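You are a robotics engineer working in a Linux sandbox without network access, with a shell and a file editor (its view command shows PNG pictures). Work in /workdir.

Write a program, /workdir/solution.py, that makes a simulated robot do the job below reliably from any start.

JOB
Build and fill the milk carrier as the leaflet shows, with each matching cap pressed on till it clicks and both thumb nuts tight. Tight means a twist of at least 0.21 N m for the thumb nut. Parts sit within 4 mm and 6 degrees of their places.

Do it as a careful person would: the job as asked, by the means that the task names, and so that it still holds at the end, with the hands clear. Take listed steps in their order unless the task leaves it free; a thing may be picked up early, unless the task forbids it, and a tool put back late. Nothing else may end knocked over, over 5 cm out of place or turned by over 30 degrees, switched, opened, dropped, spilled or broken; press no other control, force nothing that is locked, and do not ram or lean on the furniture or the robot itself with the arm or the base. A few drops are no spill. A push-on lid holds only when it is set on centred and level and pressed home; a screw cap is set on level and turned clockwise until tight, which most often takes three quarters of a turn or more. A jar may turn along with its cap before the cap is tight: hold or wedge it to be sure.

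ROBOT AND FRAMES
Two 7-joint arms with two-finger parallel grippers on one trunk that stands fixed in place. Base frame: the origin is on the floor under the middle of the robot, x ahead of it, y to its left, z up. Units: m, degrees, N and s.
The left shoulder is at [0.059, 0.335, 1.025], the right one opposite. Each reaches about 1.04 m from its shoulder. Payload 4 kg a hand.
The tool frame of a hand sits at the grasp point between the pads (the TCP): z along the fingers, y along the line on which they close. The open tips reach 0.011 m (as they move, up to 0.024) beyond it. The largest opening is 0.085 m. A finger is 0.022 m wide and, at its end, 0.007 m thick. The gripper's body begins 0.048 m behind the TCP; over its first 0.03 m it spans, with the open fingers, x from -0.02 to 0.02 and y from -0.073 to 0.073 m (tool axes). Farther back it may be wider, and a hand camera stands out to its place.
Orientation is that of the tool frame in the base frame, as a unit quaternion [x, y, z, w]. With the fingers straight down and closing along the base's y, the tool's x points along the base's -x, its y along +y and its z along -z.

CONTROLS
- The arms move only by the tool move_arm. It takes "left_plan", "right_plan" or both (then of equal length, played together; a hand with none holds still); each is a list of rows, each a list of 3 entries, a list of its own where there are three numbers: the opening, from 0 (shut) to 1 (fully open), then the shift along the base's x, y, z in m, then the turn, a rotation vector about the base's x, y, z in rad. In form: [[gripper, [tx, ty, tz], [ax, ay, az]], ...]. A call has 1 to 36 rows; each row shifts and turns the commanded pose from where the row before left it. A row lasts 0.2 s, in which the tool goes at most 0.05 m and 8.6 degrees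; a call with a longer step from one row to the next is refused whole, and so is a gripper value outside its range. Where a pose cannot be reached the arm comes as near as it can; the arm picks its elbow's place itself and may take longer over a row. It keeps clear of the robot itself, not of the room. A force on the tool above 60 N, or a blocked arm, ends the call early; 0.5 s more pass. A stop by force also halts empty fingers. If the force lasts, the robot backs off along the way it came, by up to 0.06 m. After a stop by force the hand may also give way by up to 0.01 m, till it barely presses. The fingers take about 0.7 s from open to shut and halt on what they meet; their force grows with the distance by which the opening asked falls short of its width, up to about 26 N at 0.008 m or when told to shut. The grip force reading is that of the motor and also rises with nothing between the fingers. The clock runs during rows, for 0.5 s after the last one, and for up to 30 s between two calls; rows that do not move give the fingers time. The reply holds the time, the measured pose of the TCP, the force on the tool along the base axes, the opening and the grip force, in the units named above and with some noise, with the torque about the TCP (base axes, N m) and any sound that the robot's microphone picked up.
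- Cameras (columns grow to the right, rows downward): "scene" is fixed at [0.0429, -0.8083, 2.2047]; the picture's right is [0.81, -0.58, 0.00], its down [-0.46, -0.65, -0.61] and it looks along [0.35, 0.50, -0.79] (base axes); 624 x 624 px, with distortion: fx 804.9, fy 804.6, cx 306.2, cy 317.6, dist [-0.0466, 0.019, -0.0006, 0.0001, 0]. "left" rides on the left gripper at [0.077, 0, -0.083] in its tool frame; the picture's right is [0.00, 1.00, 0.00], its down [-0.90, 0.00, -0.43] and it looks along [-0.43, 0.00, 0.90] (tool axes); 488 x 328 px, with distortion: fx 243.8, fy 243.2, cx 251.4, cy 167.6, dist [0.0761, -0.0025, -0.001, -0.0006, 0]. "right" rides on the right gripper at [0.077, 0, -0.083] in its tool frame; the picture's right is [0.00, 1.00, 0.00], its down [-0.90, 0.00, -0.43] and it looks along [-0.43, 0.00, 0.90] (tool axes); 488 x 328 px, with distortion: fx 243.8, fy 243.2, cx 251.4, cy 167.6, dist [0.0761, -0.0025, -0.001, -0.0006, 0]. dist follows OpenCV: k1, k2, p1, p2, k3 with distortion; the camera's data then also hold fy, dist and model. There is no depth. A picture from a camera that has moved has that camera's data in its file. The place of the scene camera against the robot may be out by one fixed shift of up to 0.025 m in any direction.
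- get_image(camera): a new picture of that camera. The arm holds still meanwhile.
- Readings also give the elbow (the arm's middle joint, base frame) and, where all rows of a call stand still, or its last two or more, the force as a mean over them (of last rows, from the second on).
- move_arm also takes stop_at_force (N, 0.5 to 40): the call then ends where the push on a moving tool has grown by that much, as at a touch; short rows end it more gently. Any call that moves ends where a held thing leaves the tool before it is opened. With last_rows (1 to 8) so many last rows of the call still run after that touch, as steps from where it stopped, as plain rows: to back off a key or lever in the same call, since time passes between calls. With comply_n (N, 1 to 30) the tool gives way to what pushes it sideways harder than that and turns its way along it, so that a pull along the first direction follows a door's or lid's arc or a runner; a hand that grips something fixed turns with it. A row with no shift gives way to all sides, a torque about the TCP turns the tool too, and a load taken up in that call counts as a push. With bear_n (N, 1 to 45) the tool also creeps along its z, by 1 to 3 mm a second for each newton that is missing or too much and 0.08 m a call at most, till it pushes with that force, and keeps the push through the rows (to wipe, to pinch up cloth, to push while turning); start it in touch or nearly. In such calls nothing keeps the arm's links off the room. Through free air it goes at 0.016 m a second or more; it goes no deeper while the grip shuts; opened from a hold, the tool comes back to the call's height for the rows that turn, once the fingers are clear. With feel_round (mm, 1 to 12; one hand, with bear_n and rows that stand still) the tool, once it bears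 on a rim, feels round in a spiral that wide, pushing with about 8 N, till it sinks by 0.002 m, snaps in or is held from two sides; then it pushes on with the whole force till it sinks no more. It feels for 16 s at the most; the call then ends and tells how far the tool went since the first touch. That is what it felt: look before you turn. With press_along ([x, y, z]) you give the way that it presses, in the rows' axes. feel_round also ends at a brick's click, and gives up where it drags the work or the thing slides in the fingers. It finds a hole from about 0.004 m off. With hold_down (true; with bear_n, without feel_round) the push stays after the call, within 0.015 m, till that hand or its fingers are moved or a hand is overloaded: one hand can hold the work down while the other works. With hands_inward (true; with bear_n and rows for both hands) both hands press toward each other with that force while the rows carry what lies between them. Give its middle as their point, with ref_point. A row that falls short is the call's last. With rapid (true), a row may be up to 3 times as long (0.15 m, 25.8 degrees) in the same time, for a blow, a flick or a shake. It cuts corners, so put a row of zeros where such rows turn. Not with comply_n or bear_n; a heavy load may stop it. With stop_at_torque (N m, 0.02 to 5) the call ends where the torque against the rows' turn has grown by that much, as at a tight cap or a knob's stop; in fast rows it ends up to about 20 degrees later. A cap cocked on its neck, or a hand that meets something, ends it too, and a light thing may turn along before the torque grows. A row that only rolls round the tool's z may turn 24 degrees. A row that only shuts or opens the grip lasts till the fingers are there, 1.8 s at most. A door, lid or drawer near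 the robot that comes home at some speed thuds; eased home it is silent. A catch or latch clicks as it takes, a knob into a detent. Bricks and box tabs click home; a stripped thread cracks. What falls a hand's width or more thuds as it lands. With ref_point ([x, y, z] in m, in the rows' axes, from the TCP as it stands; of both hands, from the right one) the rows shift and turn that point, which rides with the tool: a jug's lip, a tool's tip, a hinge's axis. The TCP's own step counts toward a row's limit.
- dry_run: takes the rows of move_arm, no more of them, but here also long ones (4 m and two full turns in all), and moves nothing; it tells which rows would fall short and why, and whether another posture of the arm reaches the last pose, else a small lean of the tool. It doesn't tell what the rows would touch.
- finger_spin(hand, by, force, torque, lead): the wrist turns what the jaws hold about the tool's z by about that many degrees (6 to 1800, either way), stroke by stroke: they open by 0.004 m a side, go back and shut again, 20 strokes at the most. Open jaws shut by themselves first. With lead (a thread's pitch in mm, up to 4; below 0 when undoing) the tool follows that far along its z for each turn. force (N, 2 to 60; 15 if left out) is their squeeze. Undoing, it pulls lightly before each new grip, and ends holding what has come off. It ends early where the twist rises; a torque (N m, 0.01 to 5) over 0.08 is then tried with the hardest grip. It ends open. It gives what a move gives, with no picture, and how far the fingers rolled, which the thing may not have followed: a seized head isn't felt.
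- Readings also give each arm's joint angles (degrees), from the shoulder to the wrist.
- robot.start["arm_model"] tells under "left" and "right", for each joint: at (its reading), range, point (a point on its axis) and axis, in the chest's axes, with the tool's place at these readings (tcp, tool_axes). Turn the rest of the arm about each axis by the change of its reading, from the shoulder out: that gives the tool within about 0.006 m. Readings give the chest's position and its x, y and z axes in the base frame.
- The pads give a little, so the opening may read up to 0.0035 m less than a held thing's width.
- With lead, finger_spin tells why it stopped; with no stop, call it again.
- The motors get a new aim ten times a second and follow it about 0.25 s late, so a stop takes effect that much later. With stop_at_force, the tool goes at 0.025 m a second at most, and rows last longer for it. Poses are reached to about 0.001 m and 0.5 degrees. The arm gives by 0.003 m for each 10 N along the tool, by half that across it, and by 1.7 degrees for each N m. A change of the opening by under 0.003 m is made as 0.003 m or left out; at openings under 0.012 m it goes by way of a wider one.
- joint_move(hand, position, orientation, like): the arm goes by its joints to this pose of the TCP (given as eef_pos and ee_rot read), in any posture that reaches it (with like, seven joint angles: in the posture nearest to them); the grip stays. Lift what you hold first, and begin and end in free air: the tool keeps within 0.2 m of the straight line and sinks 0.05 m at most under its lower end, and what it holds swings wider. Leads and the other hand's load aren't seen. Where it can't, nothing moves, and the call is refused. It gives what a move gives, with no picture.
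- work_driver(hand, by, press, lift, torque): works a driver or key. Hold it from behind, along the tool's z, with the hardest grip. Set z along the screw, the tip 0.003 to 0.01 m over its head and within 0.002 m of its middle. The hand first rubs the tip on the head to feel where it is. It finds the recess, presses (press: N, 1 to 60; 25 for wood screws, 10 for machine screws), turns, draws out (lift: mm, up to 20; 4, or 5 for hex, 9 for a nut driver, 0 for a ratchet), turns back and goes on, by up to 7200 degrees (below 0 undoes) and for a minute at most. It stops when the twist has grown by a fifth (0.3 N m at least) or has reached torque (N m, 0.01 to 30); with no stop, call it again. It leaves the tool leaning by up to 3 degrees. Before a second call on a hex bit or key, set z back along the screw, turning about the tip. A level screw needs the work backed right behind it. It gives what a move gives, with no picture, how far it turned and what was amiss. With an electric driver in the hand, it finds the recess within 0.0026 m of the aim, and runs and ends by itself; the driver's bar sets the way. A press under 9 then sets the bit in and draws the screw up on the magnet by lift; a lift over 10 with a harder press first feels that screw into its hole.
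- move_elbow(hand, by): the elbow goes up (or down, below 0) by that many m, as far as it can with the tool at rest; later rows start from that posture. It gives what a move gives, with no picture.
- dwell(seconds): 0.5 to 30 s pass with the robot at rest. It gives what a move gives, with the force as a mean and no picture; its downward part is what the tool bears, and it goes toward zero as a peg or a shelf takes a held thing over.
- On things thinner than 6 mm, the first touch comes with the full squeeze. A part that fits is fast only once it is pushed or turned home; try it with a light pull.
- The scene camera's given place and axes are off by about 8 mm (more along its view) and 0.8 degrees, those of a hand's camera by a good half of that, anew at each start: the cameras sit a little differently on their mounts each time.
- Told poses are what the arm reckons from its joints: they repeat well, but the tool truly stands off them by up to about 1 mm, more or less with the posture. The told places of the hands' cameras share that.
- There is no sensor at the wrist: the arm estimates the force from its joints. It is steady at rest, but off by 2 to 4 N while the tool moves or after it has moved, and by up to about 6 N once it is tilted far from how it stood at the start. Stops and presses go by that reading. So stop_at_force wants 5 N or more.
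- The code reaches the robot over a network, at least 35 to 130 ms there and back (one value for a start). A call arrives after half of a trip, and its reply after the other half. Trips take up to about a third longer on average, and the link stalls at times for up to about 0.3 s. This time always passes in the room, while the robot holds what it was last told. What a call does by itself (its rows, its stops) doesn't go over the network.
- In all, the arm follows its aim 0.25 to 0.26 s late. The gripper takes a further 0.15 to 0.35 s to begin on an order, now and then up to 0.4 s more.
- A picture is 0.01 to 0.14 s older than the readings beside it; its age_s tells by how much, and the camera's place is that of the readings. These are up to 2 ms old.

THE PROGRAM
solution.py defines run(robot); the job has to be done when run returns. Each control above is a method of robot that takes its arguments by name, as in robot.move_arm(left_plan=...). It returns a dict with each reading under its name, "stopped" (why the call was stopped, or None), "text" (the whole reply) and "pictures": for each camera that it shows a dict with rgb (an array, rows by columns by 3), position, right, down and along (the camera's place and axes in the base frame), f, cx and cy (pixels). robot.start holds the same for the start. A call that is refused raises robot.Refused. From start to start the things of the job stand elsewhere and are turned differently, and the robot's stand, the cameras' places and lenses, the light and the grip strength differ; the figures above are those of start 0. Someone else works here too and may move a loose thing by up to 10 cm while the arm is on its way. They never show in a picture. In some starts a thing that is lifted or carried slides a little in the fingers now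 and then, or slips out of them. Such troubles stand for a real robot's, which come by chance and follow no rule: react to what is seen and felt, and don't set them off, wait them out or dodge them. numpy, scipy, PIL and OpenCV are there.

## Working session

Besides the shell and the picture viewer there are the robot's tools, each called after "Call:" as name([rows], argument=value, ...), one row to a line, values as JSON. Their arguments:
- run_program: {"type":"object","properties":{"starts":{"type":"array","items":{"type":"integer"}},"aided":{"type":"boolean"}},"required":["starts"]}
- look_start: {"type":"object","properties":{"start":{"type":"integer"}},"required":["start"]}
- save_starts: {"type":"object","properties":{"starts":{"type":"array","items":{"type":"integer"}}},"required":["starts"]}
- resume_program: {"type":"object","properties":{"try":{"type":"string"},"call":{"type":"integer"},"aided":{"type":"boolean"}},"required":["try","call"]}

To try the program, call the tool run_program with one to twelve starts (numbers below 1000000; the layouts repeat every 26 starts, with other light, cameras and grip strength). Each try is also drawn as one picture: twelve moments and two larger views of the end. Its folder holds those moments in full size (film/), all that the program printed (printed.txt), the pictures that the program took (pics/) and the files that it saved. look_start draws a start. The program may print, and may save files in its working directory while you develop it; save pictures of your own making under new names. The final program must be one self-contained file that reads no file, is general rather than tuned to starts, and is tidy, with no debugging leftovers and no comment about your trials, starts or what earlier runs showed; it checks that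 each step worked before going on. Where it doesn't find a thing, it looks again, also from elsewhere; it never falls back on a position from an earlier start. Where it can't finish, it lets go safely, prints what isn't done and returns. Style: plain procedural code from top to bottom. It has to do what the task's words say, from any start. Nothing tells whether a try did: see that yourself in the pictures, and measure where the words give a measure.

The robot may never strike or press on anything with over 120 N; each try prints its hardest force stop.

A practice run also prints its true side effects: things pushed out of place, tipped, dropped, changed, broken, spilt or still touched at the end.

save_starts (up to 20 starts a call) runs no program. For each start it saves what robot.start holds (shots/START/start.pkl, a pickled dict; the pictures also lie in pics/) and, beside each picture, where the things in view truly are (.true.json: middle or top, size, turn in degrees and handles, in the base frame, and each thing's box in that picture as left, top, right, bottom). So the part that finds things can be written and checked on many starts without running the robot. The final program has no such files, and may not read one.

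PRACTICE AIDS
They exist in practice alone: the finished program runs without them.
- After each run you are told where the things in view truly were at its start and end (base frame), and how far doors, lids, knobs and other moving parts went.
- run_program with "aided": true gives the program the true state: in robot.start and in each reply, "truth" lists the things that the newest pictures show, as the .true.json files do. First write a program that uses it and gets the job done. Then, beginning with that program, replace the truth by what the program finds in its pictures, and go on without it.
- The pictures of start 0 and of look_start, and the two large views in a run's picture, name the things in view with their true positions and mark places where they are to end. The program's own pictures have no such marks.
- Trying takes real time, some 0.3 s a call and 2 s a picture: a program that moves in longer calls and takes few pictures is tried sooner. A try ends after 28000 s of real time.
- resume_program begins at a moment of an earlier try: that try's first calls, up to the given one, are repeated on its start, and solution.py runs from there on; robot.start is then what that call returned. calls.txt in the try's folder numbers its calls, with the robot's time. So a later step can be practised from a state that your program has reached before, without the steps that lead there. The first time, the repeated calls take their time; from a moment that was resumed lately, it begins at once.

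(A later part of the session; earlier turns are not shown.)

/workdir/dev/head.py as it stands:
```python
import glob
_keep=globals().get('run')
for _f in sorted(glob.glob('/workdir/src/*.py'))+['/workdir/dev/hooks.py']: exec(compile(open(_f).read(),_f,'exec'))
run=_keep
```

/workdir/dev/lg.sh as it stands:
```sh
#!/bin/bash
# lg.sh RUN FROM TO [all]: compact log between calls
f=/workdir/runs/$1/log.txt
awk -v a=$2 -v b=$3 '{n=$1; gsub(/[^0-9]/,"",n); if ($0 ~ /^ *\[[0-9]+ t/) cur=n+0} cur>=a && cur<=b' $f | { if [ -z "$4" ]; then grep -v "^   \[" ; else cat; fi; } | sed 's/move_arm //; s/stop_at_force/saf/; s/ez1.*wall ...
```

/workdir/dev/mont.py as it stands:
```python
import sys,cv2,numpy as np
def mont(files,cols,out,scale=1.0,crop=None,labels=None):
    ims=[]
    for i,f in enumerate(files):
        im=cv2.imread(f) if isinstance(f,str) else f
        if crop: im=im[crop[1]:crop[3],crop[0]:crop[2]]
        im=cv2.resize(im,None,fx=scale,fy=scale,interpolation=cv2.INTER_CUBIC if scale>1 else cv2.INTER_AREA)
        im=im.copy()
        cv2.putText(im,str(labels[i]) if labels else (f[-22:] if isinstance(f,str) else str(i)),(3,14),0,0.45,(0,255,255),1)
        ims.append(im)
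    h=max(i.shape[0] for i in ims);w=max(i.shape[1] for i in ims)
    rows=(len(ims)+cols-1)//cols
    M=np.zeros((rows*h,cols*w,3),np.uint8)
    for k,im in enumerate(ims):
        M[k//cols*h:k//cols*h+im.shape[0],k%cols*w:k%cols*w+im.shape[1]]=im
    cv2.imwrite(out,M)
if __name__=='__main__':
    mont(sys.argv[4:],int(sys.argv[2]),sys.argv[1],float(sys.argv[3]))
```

View /workdir/runs/033_start107/film.png

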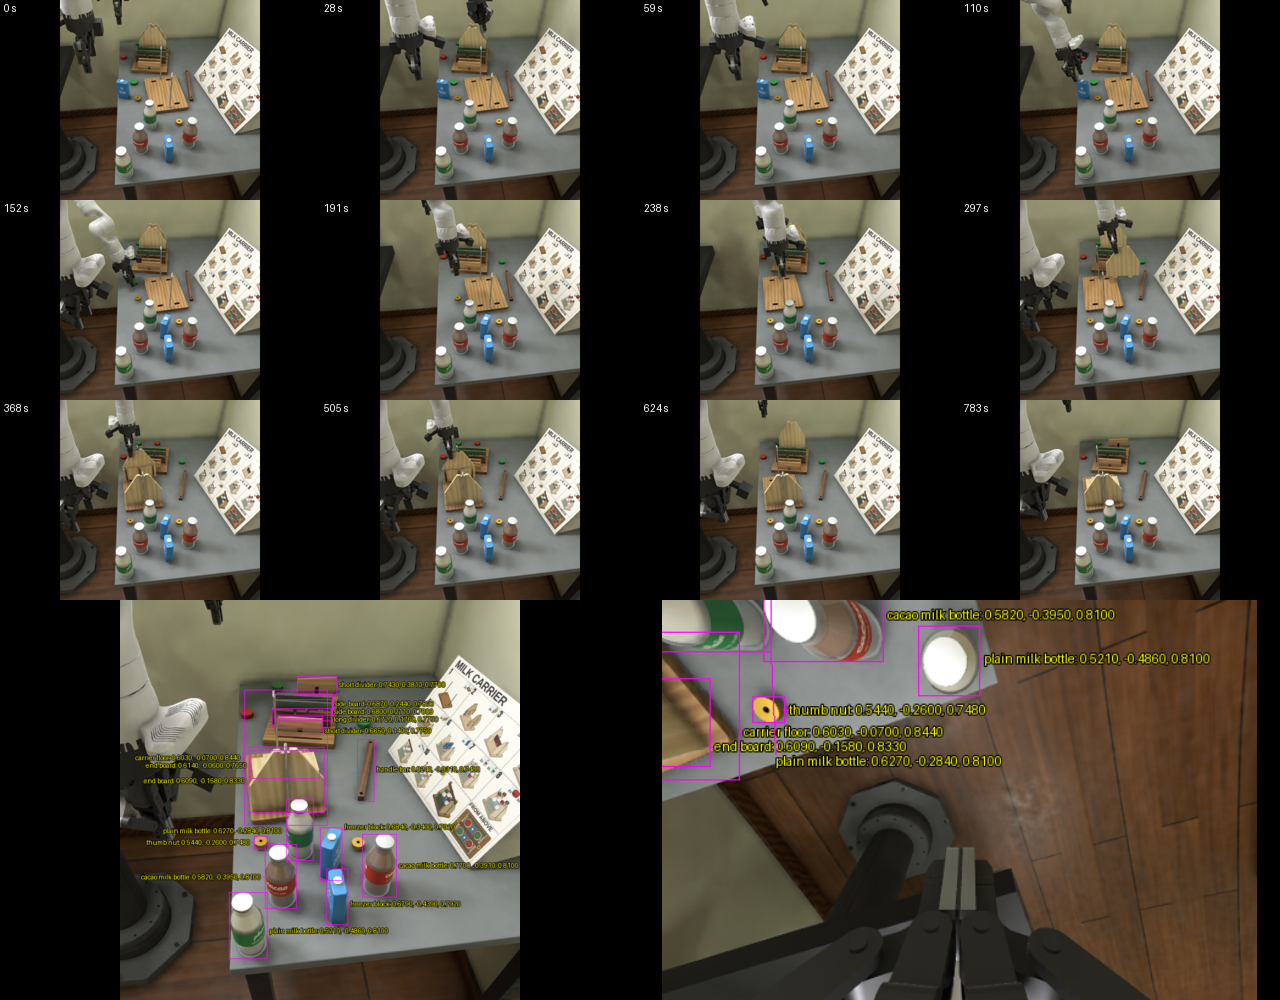

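```bash
cd /workdir && dev/lg.sh 033_start107 403 510 a | cut -c1-190 | grep -v "^\[.*search" | head -150
```

```text
   [403 t574] left 5 {'saf': 8} pos[561.7,20.8,912.9] F[-0.7,-2.8,-2.1] op9.9 j[19,44,-28,71,25,66,127]  stopped in row 4 
[403 t574 p43] part [-1.3,-1.9,9.7] rot[0.1,0.5,0.3]
[403 t574 p43] WITHDRAW
   [404 t575] left 5 {'saf': 25} pos[561.8,22.1,931.1] F[-0.6,-0.4,-1.8] op9.9 j[19,44,-28,69,25,70,128]   
   [405 t576] left 1 {'saf': 8} pos[561.4,18.2,931.9] F[-0.7,0,-1.4] op9.9 j[19,44,-29,68,24,70,128]   
   [406 t578] left 7 {'saf': 25} pos[561.5,18.1,957.9] F[-0.5,-0.1,-1.8] op9.9 j[19,43,-29,65,24,74,129]   
   [407 t580] left 6 {'saf': 8} pos[562.2,-1.6,958] F[0.1,-0.3,-3.4] op9.9 j[22,44,-29,62,24,75,128]   
[407 t580 p43] PUT DOWN [703.6,330.6,758] rot[0,0,-11.5]
   [408 t586] left 15 {} pos[661.4,65.9,993.7] F[-1.2,0.9,-2] op9.9 j[21,55,-19,31,20,95,99]   
   [409 t589] left 16 {} pos[667.3,233.8,1002.9] F[-1.1,-1.4,-2.2] op9.9 j[8,49,-8,39,9,95,49]   
   [410 t592] left 10 {} pos[708.6,309.1,943.5] F[-1.4,-1.2,-1.4] op9.9 j[2,58,-2,31,3,95,21]   
   [411 t595] left 4 {} pos[737.3,323.3,939.7] F[0.5,1.5,-2] op9.9 j[1,72,-35,1,35,111,10]   
[412 t595 p44] SLID end board 2 [22.2,0,-4.8] rot[0,-9.3,0]
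   [413 t597] left 7 {'saf': 8} pos[737.4,323.3,939.9] F[0.5,1.5,-2] op9.9 j[1,72,-35,1,35,111,10]   
   [414 t602] left 18 {'saf': 8} pos[730.9,324,927.8] F[0.4,-0.4,-0.4] op9.9 j[1,74,-36,1,37,112,10]  stopped in row 15 
   [415 t603] left 2 {} pos[731,323.9,927.8] F[0.9,-0.6,-0.8] op19.6 j[1,74,-36,1,37,112,10]   
   [416 t605] left 5 {} pos[730.3,323.8,937] F[-0.5,-0.6,-0.4] op19.6 j[1,73,-36,1,37,112,10]   
[417 t605 p45] align end board 2 [45] 0.003 share 0.54 d [2.4,-0.1,0] rot[0,0,0.2]
   [418 t607] left 3 {} pos[696.9,316.8,974.7] F[0,0.7,0.1] op19.6 j[-10,54,-39,41,33,92,-4]   
   [419 t608] move_elbow left 0 {'hand': 'left','by': 0.1} pos[697.2,316.6,974.7] F[0.1,0.8,0.1] op19.6 j[-5,52,-22,40,19,90,2]   
   [420 t609] left 2 {} pos[630.3,304.1,983.8] F[-0.1,-0.8,0.4] op19.6 j[-8,42,-23,59,16,83,-2]   
   [421 t610] move_elbow left 0 {'hand': 'left','by': 0.1} pos[630.6,303.6,983.5] F[-0.3,0.3,-1.2] op19.6 j[-2,41,-12,59,9,82,3]   
   [422 t612] left 2 {} pos[597.8,297.3,988.4] F[-0.3,0,-0.9] op19.6 j[-3,37,-12,66,8,81,1]   
   [423 t613] left 2 {} pos[530.9,283.8,1013.5] F[0.1,-0.5,-0.9] op19.6 j[-3,26,-14,80,6,76,-1]   
   [424 t614] left 2 {} pos[464.4,270.5,1040.2] F[-0.6,0.1,-1.2] op19.6 j[-3,15,-15,90,4,75,-3]   
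   [425 t615] left 2 {} pos[465.1,270.7,1040] F[0,-0.2,-1.3] op19.6 j[-3,16,-15,90,4,75,-3]   
   [426 t616] left 1 {} pos[465.1,270.7,1040] F[-0.2,-0.2,-1.3] op19.6 j[-3,16,-15,90,4,75,-3]   
   [427 t619] right 11 {} pos[570.6,-85.5,1008] F[-0.2,2.5,0.8] op0 j[-9,29,-51,94,37,45,-29]   
[428 t619 p46] align floor [46] 0.003 share 0.86 d [-1.1,0,0] rot[0,0,0.2]
[428 t619 p46] TAKE end board 2 left 22.4 grip [32.7,0,157.6] rot[179.9,0,4.7] to [596.1,21.2,756] rot[0,0,-176.1]
   [429 t623] right 11 {} pos[441.7,-473.4,1040.2] F[2.5,-0.5,2.7] op0 j[-53,20,-45,90,14,76,-13]   
   [430 t624] left 2 {} pos[542.6,286.2,1015.5] F[-1.3,0.1,-0.1] op31.5 j[-3,26,-13,80,6,75,0]   
   [431 t625] left 2 {} pos[619.9,301.3,991.6] F[0.1,0.9,0.3] op31.5 j[-3,36,-12,66,7,77,3]   
   [432 t626] left 2 {} pos[697.1,315.8,967.1] F[0.4,-0.4,-1] op31.5 j[-3,48,-10,48,8,82,6]   
   [433 t627] left 2 {} pos[735.2,323.8,954.6] F[-0.5,0.3,-0.7] op31.5 j[-3,56,-10,35,8,87,8]   
[434 t627 p47] align end board 2 [47] 0.003 share 0.54 d [-3.3,0.1,0] rot[0,0,0.4]
   [435 t630] left 10 {'saf': 8} pos[734.6,324.5,915.4] F[-2.4,0.3,-0.1] op31.5 j[-3,56,-10,42,8,80,7]   
   [436 t632] left 2 {} pos[735.4,324.2,915.5] F[-0.8,0.5,-0.6] op9.9 j[-3,56,-10,41,8,80,7]   
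   [437 t633] left 5 {'saf': 20} pos[735.3,324.6,939.4] F[-0.2,1.2,-3] op9.9 j[-3,55,-10,38,8,84,8]   
[437 t633 p47] took True
   [438 t636] left 4 {} pos[722.1,299.1,955.1] F[0.4,0.6,-3] op9.9 j[-2,53,-12,40,9,84,17]   
   [439 t638] left 5 {} pos[708.6,272.6,1014.2] F[0.4,0.4,-2.6] op9.9 j[0,51,-14,34,10,93,28]   
   [440 t640] left 6 {} pos[693.3,214.6,1008.9] F[-0.7,0,-2.4] op9.9 j[3,51,-19,36,12,92,49]   
   [441 t642] left 7 {} pos[665.8,148.3,1009] F[0.2,0.3,-1.5] op9.9 j[8,51,-24,38,16,93,72]   
   [442 t644] left 9 {} pos[660,62.4,998.6] F[-0.3,0.4,-3] op9.9 j[18,59,-28,21,21,103,106]   
   [443 t648] left 14 {} pos[564,-1.3,968.8] F[1.1,-0.9,-1] op9.9 j[19,51,-37,49,25,89,130]   
[444 t648 p48] SLID end board 2 [6.6,0,-0.9] rot[0,-2.6,0]
[444 t648 p48] align floor [48] 0.003 share 0.72 d [1.3,0.5,0] rot[0,0,-0.1]
   [445 t650] left 1 {'saf': 8} pos[565.5,0,967.7] F[0,0.4,-1.5] op9.9 j[19,49,-36,53,26,85,128]   
   [446 t651] left 1 {'saf': 8} pos[565.4,-0.1,967.9] F[0,0.4,-1.5] op9.9 j[19,49,-36,53,26,85,128]   
   [447 t652] left 1 {'saf': 8} pos[564.2,-1,967.7] F[-0.3,0.7,-1.8] op9.9 j[19,49,-36,53,26,85,128]   
[447 t652 p48] steered [0.4,0.1,-0.2] rot[-0.1,0.2,0.2]
   [448 t654] left 9 {'saf': 8} pos[564.5,19.9,940.7] F[0.6,-0.4,-1.7] op9.9 j[16,48,-37,60,27,80,129]   
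[449 t654 p49] align floor [49] 0.003 share 0.74 d [-0.3,-0.6,0] rot[0,0,0.2]
   [450 t656] left 1 {'saf': 8} pos[564.1,18.8,941.3] F[0.6,0.4,-2] op9.9 j[16,48,-37,60,27,80,129]   
   [451 t657] left 1 {'saf': 8} pos[562.7,17.7,941.2] F[0.8,0,-2.3] op9.9 j[16,48,-37,60,27,80,128]   
   [452 t658] left 1 {'saf': 8} pos[562.9,18.9,941.5] F[0.9,-0.1,-2.2] op9.9 j[16,48,-37,60,27,80,128]   
   [453 t659] left 1 {'saf': 8} pos[563.9,18.9,940.8] F[0,0.2,-1.8] op9.9 j[16,48,-37,60,27,80,129]   
[453 t659 p49] steered [-0.6,-0.7,-0.2] rot[-0.2,0,-0.1]
   [454 t661] left 9 {'saf': 8} pos[563.4,18.6,913.4] F[-1.4,0.5,1.9] op9.9 j[16,50,-36,63,27,76,128]   
[454 t661 p49] part [-0.1,-0.5,0.4] rot[-0.2,0,0]
   [455 t662] left 5 {'saf': 10} pos[564.2,17.9,913.2] F[0,0.2,-0.4] op9.9 j[16,50,-36,63,28,75,128]  stopped in row 4 
[455 t662 p49] part [-1.8,0.6,0.4] rot[-0.1,0.3,0]
   [456 t664] left 2 {} pos[563.6,19.1,913.2] F[0.9,-0.7,-0.5] op19.6 j[16,50,-36,63,27,76,128]   
   [457 t666] left 5 {} pos[563.7,18.5,953.1] F[-1.3,-0.1,-0.5] op19.6 j[16,48,-37,58,26,82,129]   
[458 t666 p50] align floor [50] 0.003 share 0.44 d [0.4,0.4,0] rot[0,0,-0.5]
[458 t666 p50] align floor [50] 0.012 share 0.44 d [0.4,0.4,0] rot[0,0,-0.5]
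[458 t666 p50] align end board 2 [50] 0.003 share 0.28 d [-1.3,3,0] rot[0,0,-1.6]
   [459 t668] left 6 {} pos[559,29,973.6] F[-0.5,0.6,0.9] op0 j[16,45,-29,58,15,82,90]   
   [460 t670] left 6 {} pos[554.1,39,993.7] F[-0.5,0.4,-0.8] op0 j[15,37,-21,68,5,72,51]   
   [461 t671] left 5 {} pos[549.5,46.8,1010.8] F[-0.8,-1.5,-1.3] op0 j[21,29,-11,77,2,62,15]   
   [462 t673] left 3 {} pos[547.8,49.8,1017.6] F[0.3,-0.2,0.4] op0 j[26,26,-6,79,3,60,-2]   
   [464 t675] left 6 {} pos[586.3,59.1,1018.1] F[-1.4,1.1,-0.4] op0 j[28,42,4,50,-4,89,-40]   
   [465 t677] left 7 {} pos[625.1,68.3,1017.5] F[0.4,0,-0.2] op0 j[18,50,6,36,-21,98,-76]   
   [467 t679] left 7 {} pos[554.2,75.2,1001.5] F[-0.7,-1.2,-0.8] op0 j[34,30,5,75,4,67,-42]   
   [468 t681] left 7 {} pos[493.4,81.6,986.9] F[-0.4,-0.7,-1.8] op0 j[22,11,-9,116,5,19,-4]   
   [470 t683] left 4 {} pos[517.3,49,997.2] F[0.1,0.4,-1.2] op0 j[7,26,-29,89,5,52,24]   
   [471 t684] left 3 {} pos[533.8,23.3,1004.3] F[-0.7,-1.7,-0.3] op0 j[15,37,-30,67,14,75,37]   
   [472 t686] left 5 {} pos[563.2,-17.2,1015.4] F[-2.2,-1.1,-1] op0 j[33,51,-27,38,32,99,66]   
   [473 t686] left 2 {} pos[569.6,-25.9,1018.1] F[-0.4,0.2,0.6] op0 j[36,52,-26,36,36,100,72]   
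   [475 t689] left 10 {} pos[587.4,16.6,1023.6] F[-0.7,-0.6,-0.4] op0 j[25,50,-22,35,17,99,8]   
   [476 t690] left 3 {} pos[591.2,25.4,1025.4] F[-0.5,0.1,-0.4] op0 j[23,47,-22,42,16,94,-7]   
[477 t690 p55] LOOKED end board 2 True merit 0.28 [608.2,16.9,766.8] rot[-4.2,125.3,-125.3] views 51 55 30s
[477 t690 p55] SET ASIDE end board 2
[477 t690 p55] plan aside end board 2 [] 3s
[477 t690 p55] SET ASIDE short divider 1
[477 t690 p55] plan aside short divider 1 ['left'] 5s
[477 t690 p55] TAKE short divider 1 left 22.4 grip [21.9,0,54.6] rot[179.8,0,7.9] to [742.7,380.7,740] rot[0,0,0]
   [478 t723] left 7 {} pos[676.3,104.6,1000] F[-1.9,-0.6,0.9] op20 j[15,50,-17,40,14,87,-14]   
   [479 t724] left 4 {} pos[676.9,105.2,935.1] F[0,-1.8,0.4] op20 j[14,51,-17,50,15,76,-16]   
   [481 t726] left 4 {} pos[676.6,105.8,838.6] F[0.3,0.3,0.2] op20 j[14,55,-16,59,15,62,-17]   
[482 t726 p57] align rack [57] 0.003 share 0.81 d [0.2,-0.4,0] rot[0,0,0]
   [483 t729] left 10 {'saf': 8} pos[679.8,104.6,799.8] F[-1.1,0.5,-0.4] op20 j[14,58,-15,60,16,58,-17]   
   [484 t731] left 2 {} pos[680.6,104.7,799.9] F[-1.1,-0.1,-0.6] op6 j[14,58,-15,60,16,58,-17]   
   [485 t732] left 5 {'saf': 20} pos[680.3,103.7,821.9] F[-0.7,-0.8,-1.3] op6 j[14,57,-15,59,15,61,-17]   
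[485 t732 p57] took True
[485 t732 p57] PUT DOWN [742.7,380.7,740] rot[0,0,0]
   [486 t736] left 13 {} pos[723.3,243.9,896.1] F[0.1,0.1,-1.5] op6 j[1,54,-16,50,14,72,-8]   
   [487 t738] left 6 {} pos[742.5,307.2,838.5] F[0.2,0,-2] op6 j[-4,59,-15,50,13,67,-5]   
   [488 t740] left 4 {} pos[761.1,366.8,836] F[-1.2,0.9,-0.4] op6 j[-8,62,-14,43,13,70,-2]   
   [489 t741] move_elbow left 0 {'hand': 'left','by': 0.1} pos[761,366.7,835.9] F[0.2,-0.9,-1] op6 j[-3,62,2,44,-2,70,4]   
   [490 t742] left 2 {} pos[764.9,380.2,829.5] F[-1.1,-0.5,-0.2] op6 j[-4,63,2,42,-2,70,5]   
   [492 t744] left 7 {'saf': 8} pos[765,380.7,802.4] F[-1.7,-0.7,0] op6 j[-4,64,2,44,-2,67,5]   
   [493 t746] left 5 {'saf': 8} pos[765.6,380.5,794.9] F[0.1,0.9,1.2] op6 j[-4,65,2,44,-2,66,5]   
   [494 t747] left 2 {} pos[765.3,380.7,793.7] F[-0.4,-0.1,-1.8] op12.9 j[-4,65,2,44,-2,66,5]   
   [495 t749] left 5 {} pos[761.4,380.5,833.7] F[-0.9,-1.2,-0.8] op12.9 j[-4,62,2,43,-2,70,5]   
[496 t749 p59] align short divider 1 [59] 0.003 share 1.00 d [-0.1,-0.5,0] rot[0,0,0.4]
[497 t750 p59] CHECKPOINT 497 aside
[497 t750 p59] plan aside end board 2 [] 3s
[497 t750 p59] TROUBLE the end board could not be moved to a better place
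[497 t750 p59] CHECKPOINT 497 trouble
   [498 t754] left 2 {} pos[761.4,380.5,895.4] F[-1.7,-1,0.1] op12.9 j[-4,59,2,37,-2,78,5]   
   [499 t756] left 2 {} pos[761.3,380.6,925.9] F[0.2,-1,-0.6] op12.9 j[-4,59,2,32,-2,83,5]   
   [500 t757] left 2 {} pos[687.3,352.7,931.4] F[0.9,0.8,0.5] op12.9 j[-2,46,1,58,-1,72,5]   
   [501 t758] left 2 {} pos[613.1,325.7,936.9] F[-1.5,-0.3,-1] op12.9 j[0,36,0,76,0,65,4]   
   [502 t759] left 3 {} pos[553.4,303.6,978] F[-0.8,-0.6,-0.6] op12.9 j[2,27,-1,84,0,67,3]   
   [503 t761] left 3 {} pos[465.4,270.9,1040.1] F[-0.8,-0.6,0] op12.9 j[6,15,-3,91,1,75,0]   
   [504 t762] left 3 {} pos[465.4,270.8,1040.1] F[-0.8,-0.6,0] op12.9 j[6,15,-3,90,1,75,0]   
[505 t765 p59] CHECKPOINT 505 room
[505 t765 p59] SEAT end board [0,91,0] rot[0,0,180]
[505 t765 p59] SET ASIDE end board 2
[505 t765 p59] plan aside end board 2 [] 3s
[505 t765 p59] TROUBLE the end board could not be moved to a better place
[505 t765 p59] CHECKPOINT 505 trouble
[506 t772 p59] CHECKPOINT 506 room
[506 t772 p59] SEAT end board [0,91,0] rot[0,0,180]
[506 t772 p59] SET ASIDE end board 2
[506 t772 p59] plan aside end board 2 [] 3s
[506 t772 p59] TROUBLE the end board could not be moved to a better place
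[506 t772 p59] CHECKPOINT 506 trouble
[507 t778 p59] CHECKPOINT 507 room
[507 t778 p59] SEAT end board [0,91,0] rot[0,0,180]
[507 t778 p59] SET ASIDE end board 2
[507 t778 p59] plan aside end board 2 [] 3s
[507 t778 p59] TROUBLE the end board could not be moved to a better place
[507 t778 p59] CHECKPOINT 507 trouble
   [508 t782] left 2 {'saf': 8} pos[465.2,270.7,1051.2] F[-0.8,0.8,-0.7] op12.9 j[6,14,-3,89,1,77,0]   
   [509 t783] right 2 {'saf': 8} pos[441.5,-473.7,1050.5] F[1.4,0,-0.3] op0 j[-53,19,-44,88,14,78,-12]   
```

```bash
cd /workdir && dev/lg.sh 033_start107 164 210 a | cut -c1-190; cat dev/show.py dev/raw.py
```

```text
[164 t319 p38] CHECKPOINT 164 seated end board
[164 t319 p38] SEAT end board [0,91,0] rot[0,0,180]
[164 t319 p38] TAKE end board 2 left 20.8 grip [32.7,0,157.6] rot[179.9,0,4.7] to [596.7,20.7,756] rot[0,0,-176.3]
   [165 t323] left 13 {} pos[691.4,205.5,999.7] F[-1.1,-0.5,-1.9] op31.5 j[11,45,0,47,1,82,-4]   
   [166 t325] left 5 {} pos[734.8,327.3,977.5] F[-0.2,-1,0.1] op31.5 j[0,54,-1,33,1,89,11]   
   [167 t326] left 2 {} pos[734.1,323.2,955.6] F[0.2,-1.1,-1.7] op31.5 j[0,54,-1,37,0,86,11]   
[168 t326 p39] align rack [39] 0.003 share 0.81 d [-0.4,-0.1,0] rot[0,0,0.1]
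   [169 t329] left 10 {'saf': 8} pos[736,322.8,915.7] F[0.4,1,-0.7] op31.5 j[0,55,-1,42,0,79,11]   
   [170 t331] left 2 {} pos[736,322.7,915.5] F[1.1,0.2,-0.9] op9.9 j[0,56,-1,41,0,80,11]   
   [171 t332] left 5 {'saf': 20} pos[736.7,322.8,939.9] F[-0.6,-1.3,-2.4] op9.9 j[0,55,-1,37,0,84,11]   
[171 t332 p39] took True
   [172 t337] left 6 {} pos[719.1,288.8,982.2] F[0.5,-0.8,-2.7] op9.9 j[1,52,-4,37,2,88,24]   
   [173 t339] left 6 {} pos[694.8,244.2,1013.5] F[-0.2,-0.9,-2.7] op9.9 j[4,49,-9,38,4,92,42]   
   [174 t341] left 7 {} pos[681.1,174.6,1008.9] F[2.1,0.3,-1.7] op9.9 j[8,51,-14,35,8,94,66]   
   [175 t344] left 10 {} pos[660.8,75.5,998.1] F[-0.3,-0.1,-3] op9.9 j[17,57,-20,26,14,100,99]   
   [176 t347] left 14 {} pos[575.2,-1.4,981.4] F[-0.8,-0.2,-1.6] op9.9 j[23,50,-26,44,18,91,133]   
   [177 t348] left 2 {} pos[565.4,-2.7,968.6] F[-2.4,-0.5,-1.9] op9.9 j[23,50,-26,48,18,88,134]   
[178 t348 p40] SLID end board 2 [8.1,0,8] rot[0,-3.8,0]
[178 t348 p40] align floor [40] 0.003 share 0.71 d [1.4,0.9,0] rot[0,0,-0.1]
   [179 t351] left 3 {'saf': 8} pos[564.7,-0.3,958.9] F[-1.3,-0.5,-2.3] op9.9 j[22,46,-26,57,19,80,132]   
   [180 t352] left 1 {'saf': 8} pos[564.8,-0.4,958.3] F[-1.6,-0.9,-2.6] op9.9 j[22,46,-26,57,19,80,132]   
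   [181 t352] left 1 {'saf': 8} pos[565,-0.5,958.7] F[-1.1,-0.6,-2.8] op9.9 j[22,46,-26,56,20,80,132]   
   [182 t353] left 1 {'saf': 8} pos[564.8,-0.5,958.7] F[-1.3,-0.6,-2.8] op9.9 j[22,46,-26,56,20,80,132]   
[182 t353 p40] steered [-0.6,-0.5,0.3] rot[-0.2,0.2,0.1]
   [183 t356] left 9 {'saf': 8} pos[564.1,18.4,932.3] F[-0.3,-1.1,-2.9] op9.9 j[20,46,-26,62,20,75,133]   
[184 t356 p41] align floor [41] 0.003 share 0.69 d [-0.3,-0.7,0] rot[0,0,0.2]
   [185 t358] left 1 {'saf': 8} pos[563.8,18.2,931.4] F[-0.3,-1.2,-3] op9.9 j[20,46,-26,62,20,75,133]   
   [186 t359] left 1 {'saf': 8} pos[562.8,18.5,930.9] F[-0.1,-1.5,-3.9] op9.9 j[20,46,-26,63,20,74,132]   
   [187 t360] left 1 {'saf': 8} pos[562.7,18.4,931.4] F[-0.2,-1.5,-3.6] op9.9 j[20,46,-26,63,20,74,132]   
   [188 t361] left 1 {'saf': 8} pos[561.6,18.6,931.9] F[-0.1,-1,-2.4] op9.9 j[20,46,-26,64,20,74,132]   
[188 t361 p41] steered [0.5,-0.3,0.6] rot[-0.1,0.3,0.1]
   [189 t362] left 9 {'saf': 8} pos[561.8,18,926.5] F[-0.2,-1.1,0.2] op9.9 j[20,46,-26,64,20,74,132]  stopped in row 4 
[189 t362 p41] part [0.3,0.3,23.2] rot[-0.1,0.3,0.1]
   [190 t363] left 1 {} pos[562.3,19.2,928.9] F[0.7,-1.2,-2.6] op9.9 j[20,46,-26,64,20,74,132]   
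   [191 t364] left 1 {'saf': 8} pos[561.7,17.6,929.3] F[0.2,-0.7,-2.8] op9.9 j[20,46,-26,64,20,74,132]   
   [192 t365] left 1 {'saf': 8} pos[561.8,19,928.2] F[0.6,-1,-2.5] op9.9 j[20,46,-26,64,20,74,132]   
   [193 t365] left 1 {'saf': 8} pos[561.6,17.8,929] F[0,-1,-2.7] op9.9 j[20,46,-26,64,20,74,132]   
   [194 t366] left 1 {'saf': 8} pos[563,18.9,928.3] F[0,-1.1,-2.4] op9.9 j[20,46,-26,64,20,74,132]   
[194 t366 p41] steered [-0.9,-0.5,-0.2] rot[-0.1,0.3,0.1]
   [195 t368] left 8 {'saf': 14} pos[562.4,17.9,926.2] F[-1.2,-1.5,-0.8] op9.9 j[20,46,-26,64,20,73,131]  stopped in row 5 
[195 t368 p41] part [-1.5,0.5,23.2] rot[-0.1,0.7,0.1]
   [196 t369] left 1 {} pos[562.4,17.8,928.5] F[-1.5,-2,-2.9] op9.9 j[20,46,-26,63,20,74,132]   
[196 t369 p41] steered [0.3,-0.3,-0.1] rot[-0.1,0,0.1]
   [197 t370] left 8 {'saf': 8} pos[562.9,18.1,926.1] F[-1,-0.6,0.3] op9.9 j[20,46,-26,64,20,74,132]  stopped in row 4 
[197 t370 p41] part [-0.5,0,22.7] rot[-0.2,0.2,0.1]
   [198 t371] left 1 {} pos[562,18.4,928.9] F[-1.1,-0.4,-2] op9.9 j[20,46,-26,63,20,74,132]   
   [199 t372] left 1 {'saf': 8} pos[562.7,19.3,929.3] F[0,-0.9,-2.1] op9.9 j[20,46,-26,63,20,74,132]   
[199 t372 p41] steered [-0.1,-0.2,0.7] rot[-0.1,0,0.1]
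   [200 t373] left 8 {'saf': 8} pos[563.6,18.4,926.2] F[0.4,-0.3,-0.6] op9.9 j[20,46,-26,64,20,74,132]  stopped in row 4 
[200 t373 p41] part [-1.2,0,22.8] rot[-0.1,0.2,0.1]
   [201 t374] left 1 {} pos[562.6,18.7,929.2] F[0.6,-0.8,-0.8] op9.9 j[20,46,-26,63,20,74,132]   
   [202 t375] left 1 {'saf': 8} pos[562.7,18.6,928.8] F[0.4,-0.8,-1.1] op9.9 j[20,46,-26,63,20,74,132]   
   [203 t376] left 1 {'saf': 8} pos[560.8,17.7,928.9] F[-0.9,-1.3,-1.3] op9.9 j[20,46,-26,64,20,74,132]   
   [204 t376] left 1 {'saf': 8} pos[561.2,19,928.2] F[-1.4,-2.1,-1] op9.9 j[20,46,-26,64,20,74,132]   
   [205 t377] left 1 {'saf': 8} pos[560.9,17.9,929.3] F[-0.6,-1.3,-1.7] op9.9 j[20,46,-26,64,20,74,132]   
[205 t377 p41] steered [0.2,0.3,0.7] rot[-0.1,0.2,0.1]
   [206 t379] left 8 {'saf': 8} pos[563.1,18.6,913.3] F[-0.1,0.1,-0.4] op9.9 j[20,47,-26,65,21,72,131]  stopped in row 7 
[206 t379 p41] part [-1.3,-0.2,10] rot[-0.1,0.4,0.1]
   [207 t380] left 1 {} pos[561.9,17.7,916.1] F[1.4,-0.5,-1.6] op9.9 j[20,46,-26,65,21,72,131]   
[207 t380 p41] steered [-0.1,0.3,0.8] rot[-0.2,0.4,0.1]
   [208 t382] left 5 {'saf': 14} pos[563.2,18.3,913.1] F[-0.1,-0.7,-0.1] op9.9 j[19,46,-26,66,20,71,131]  stopped in row 5 
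[208 t382 p41] part [-1.4,1,9.8] rot[0.3,0.4,0.1]
   [209 t383] left 1 {} pos[563.2,18.2,915.8] F[0.2,-0.9,-2.4] op9.9 j[19,46,-27,65,20,72,131]   
   [210 t384] left 1 {'saf': 8} pos[563.3,18.2,915.5] F[0.4,-1.1,-2.6] op9.9 j[19,46,-27,65,20,72,131]   
# python show.py RUN z cols n1 n2 ... : overlays of stored views, each with the state stored at the next picture where the thing didn't move
import sys,os;run=os.path.abspath(sys.argv[1]);os.chdir('/tmp');sys.path.insert(0,'/workdir/dev')
exec(open('/workdir/dev/head.py').read())
from mont import mont
def loadv(n,run=run):
    v,c=pickle.load(open(f'{run}/v/{n}.pkl','rb'));v['image']=v['image'].astype(np.float32);THINGS.clear();THINGS.update(c['things']);HANDS.update(c['hands']);STATE.update(c['state']);STATE['reply']={};return v
if __name__=='__main__':
    z=float(sys.argv[2]);ns=sys.argv[4:]
    mont([overlay(loadv(int(n)),z=z) for n in ns],int(sys.argv[3]),'/tmp/m.png',1,labels=ns)
# raw.py zoom cols x0 x1 y0 y1 RUN/n ... : raw crops of stored views
import sys;a=sys.argv[1:];exec(open('/workdir/dev/off.py').read())
z=float(a[0]);x0,x1,y0,y1=map(int,a[2:6]);ims=[]
for s in a[6:]:
    r,n=s.split('/');v=loadv(r,int(n));ims.append(cv2.resize(np.clip(v['image'][y0:y1,x0:x1,::-1]*1.3,0,255).astype(np.uint8),None,fx=z,fy=z,interpolation=cv2.INTER_CUBIC))
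mont(ims,int(a[1]),'/tmp/m.png',1,labels=[s.split('start')[1] for s in a[6:]])
```

```bash
cd /workdir && cat dev/head.py dev/off.py && python3 dev/show.py runs/033_start107 1.6 2 36 40 41 44
```

```text
import glob
_keep=globals().get('run')
for _f in sorted(glob.glob('/workdir/src/*.py'))+['/workdir/dev/hooks.py']: exec(compile(open(_f).read(),_f,'exec'))
run=_keep
import sys,os;sys.path.insert(0,'/workdir/dev');os.chdir('/tmp')
exec(open('/workdir/dev/head.py').read())
from mont import mont
class R0: start={}
def ck(run,n): restore(R0,f'/workdir/runs/{run}/ck/{n}.pkl')
def loadv(run,n):
    v,c=pickle.load(open(f'/workdir/runs/{run}/v/{n}.pkl','rb'));v['image']=v['image'].astype(np.float32);THINGS.clear();THINGS.update(c['things']);HANDS.update({s:dict(h,hold=h.get('hold') and Hold(*h['hold'])) for s,h in c['hands'].items()});STATE.update(c['state']);STATE['reply']={};return v
def top(extra=(),s=900):
    T=np.linalg.inv(THINGS['table']['at']);im=np.full((int(.62*s),int(1.2*s),3),60,np.uint8)
    def draw(B,col):
        for b in B:
            c=(T@b@np.array(list(itertools.product((-1,1),(-1,1),(-1,1),(1,)))).T).T
            cv2.polylines(im,[cv2.convexHull(np.c_[-c[:,1]*s+20,(.6-c[:,0])*s].astype(np.int32))],True,col,1)
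    for n,t in THINGS.items(): draw(boxes_of([n])[:4] if t['kind'] in LOOSE else boxes_of([n]),{'red':(0,0,255),'green':(0,255,0)}.get(t.get('paint'),(255,255,255)))
    for B,col in extra: draw(B,col)
    return im
def fix_old():
    for t in THINGS.values(): t.setdefault('on','floor' if t.get('seated') else None);t.setdefault('doubts',0)
_lv=loadv
def loadv(run,n): v=_lv(run,n);fix_old();return v
_ck=ck
def ck(run,n): _ck(run,n);fix_old()
```

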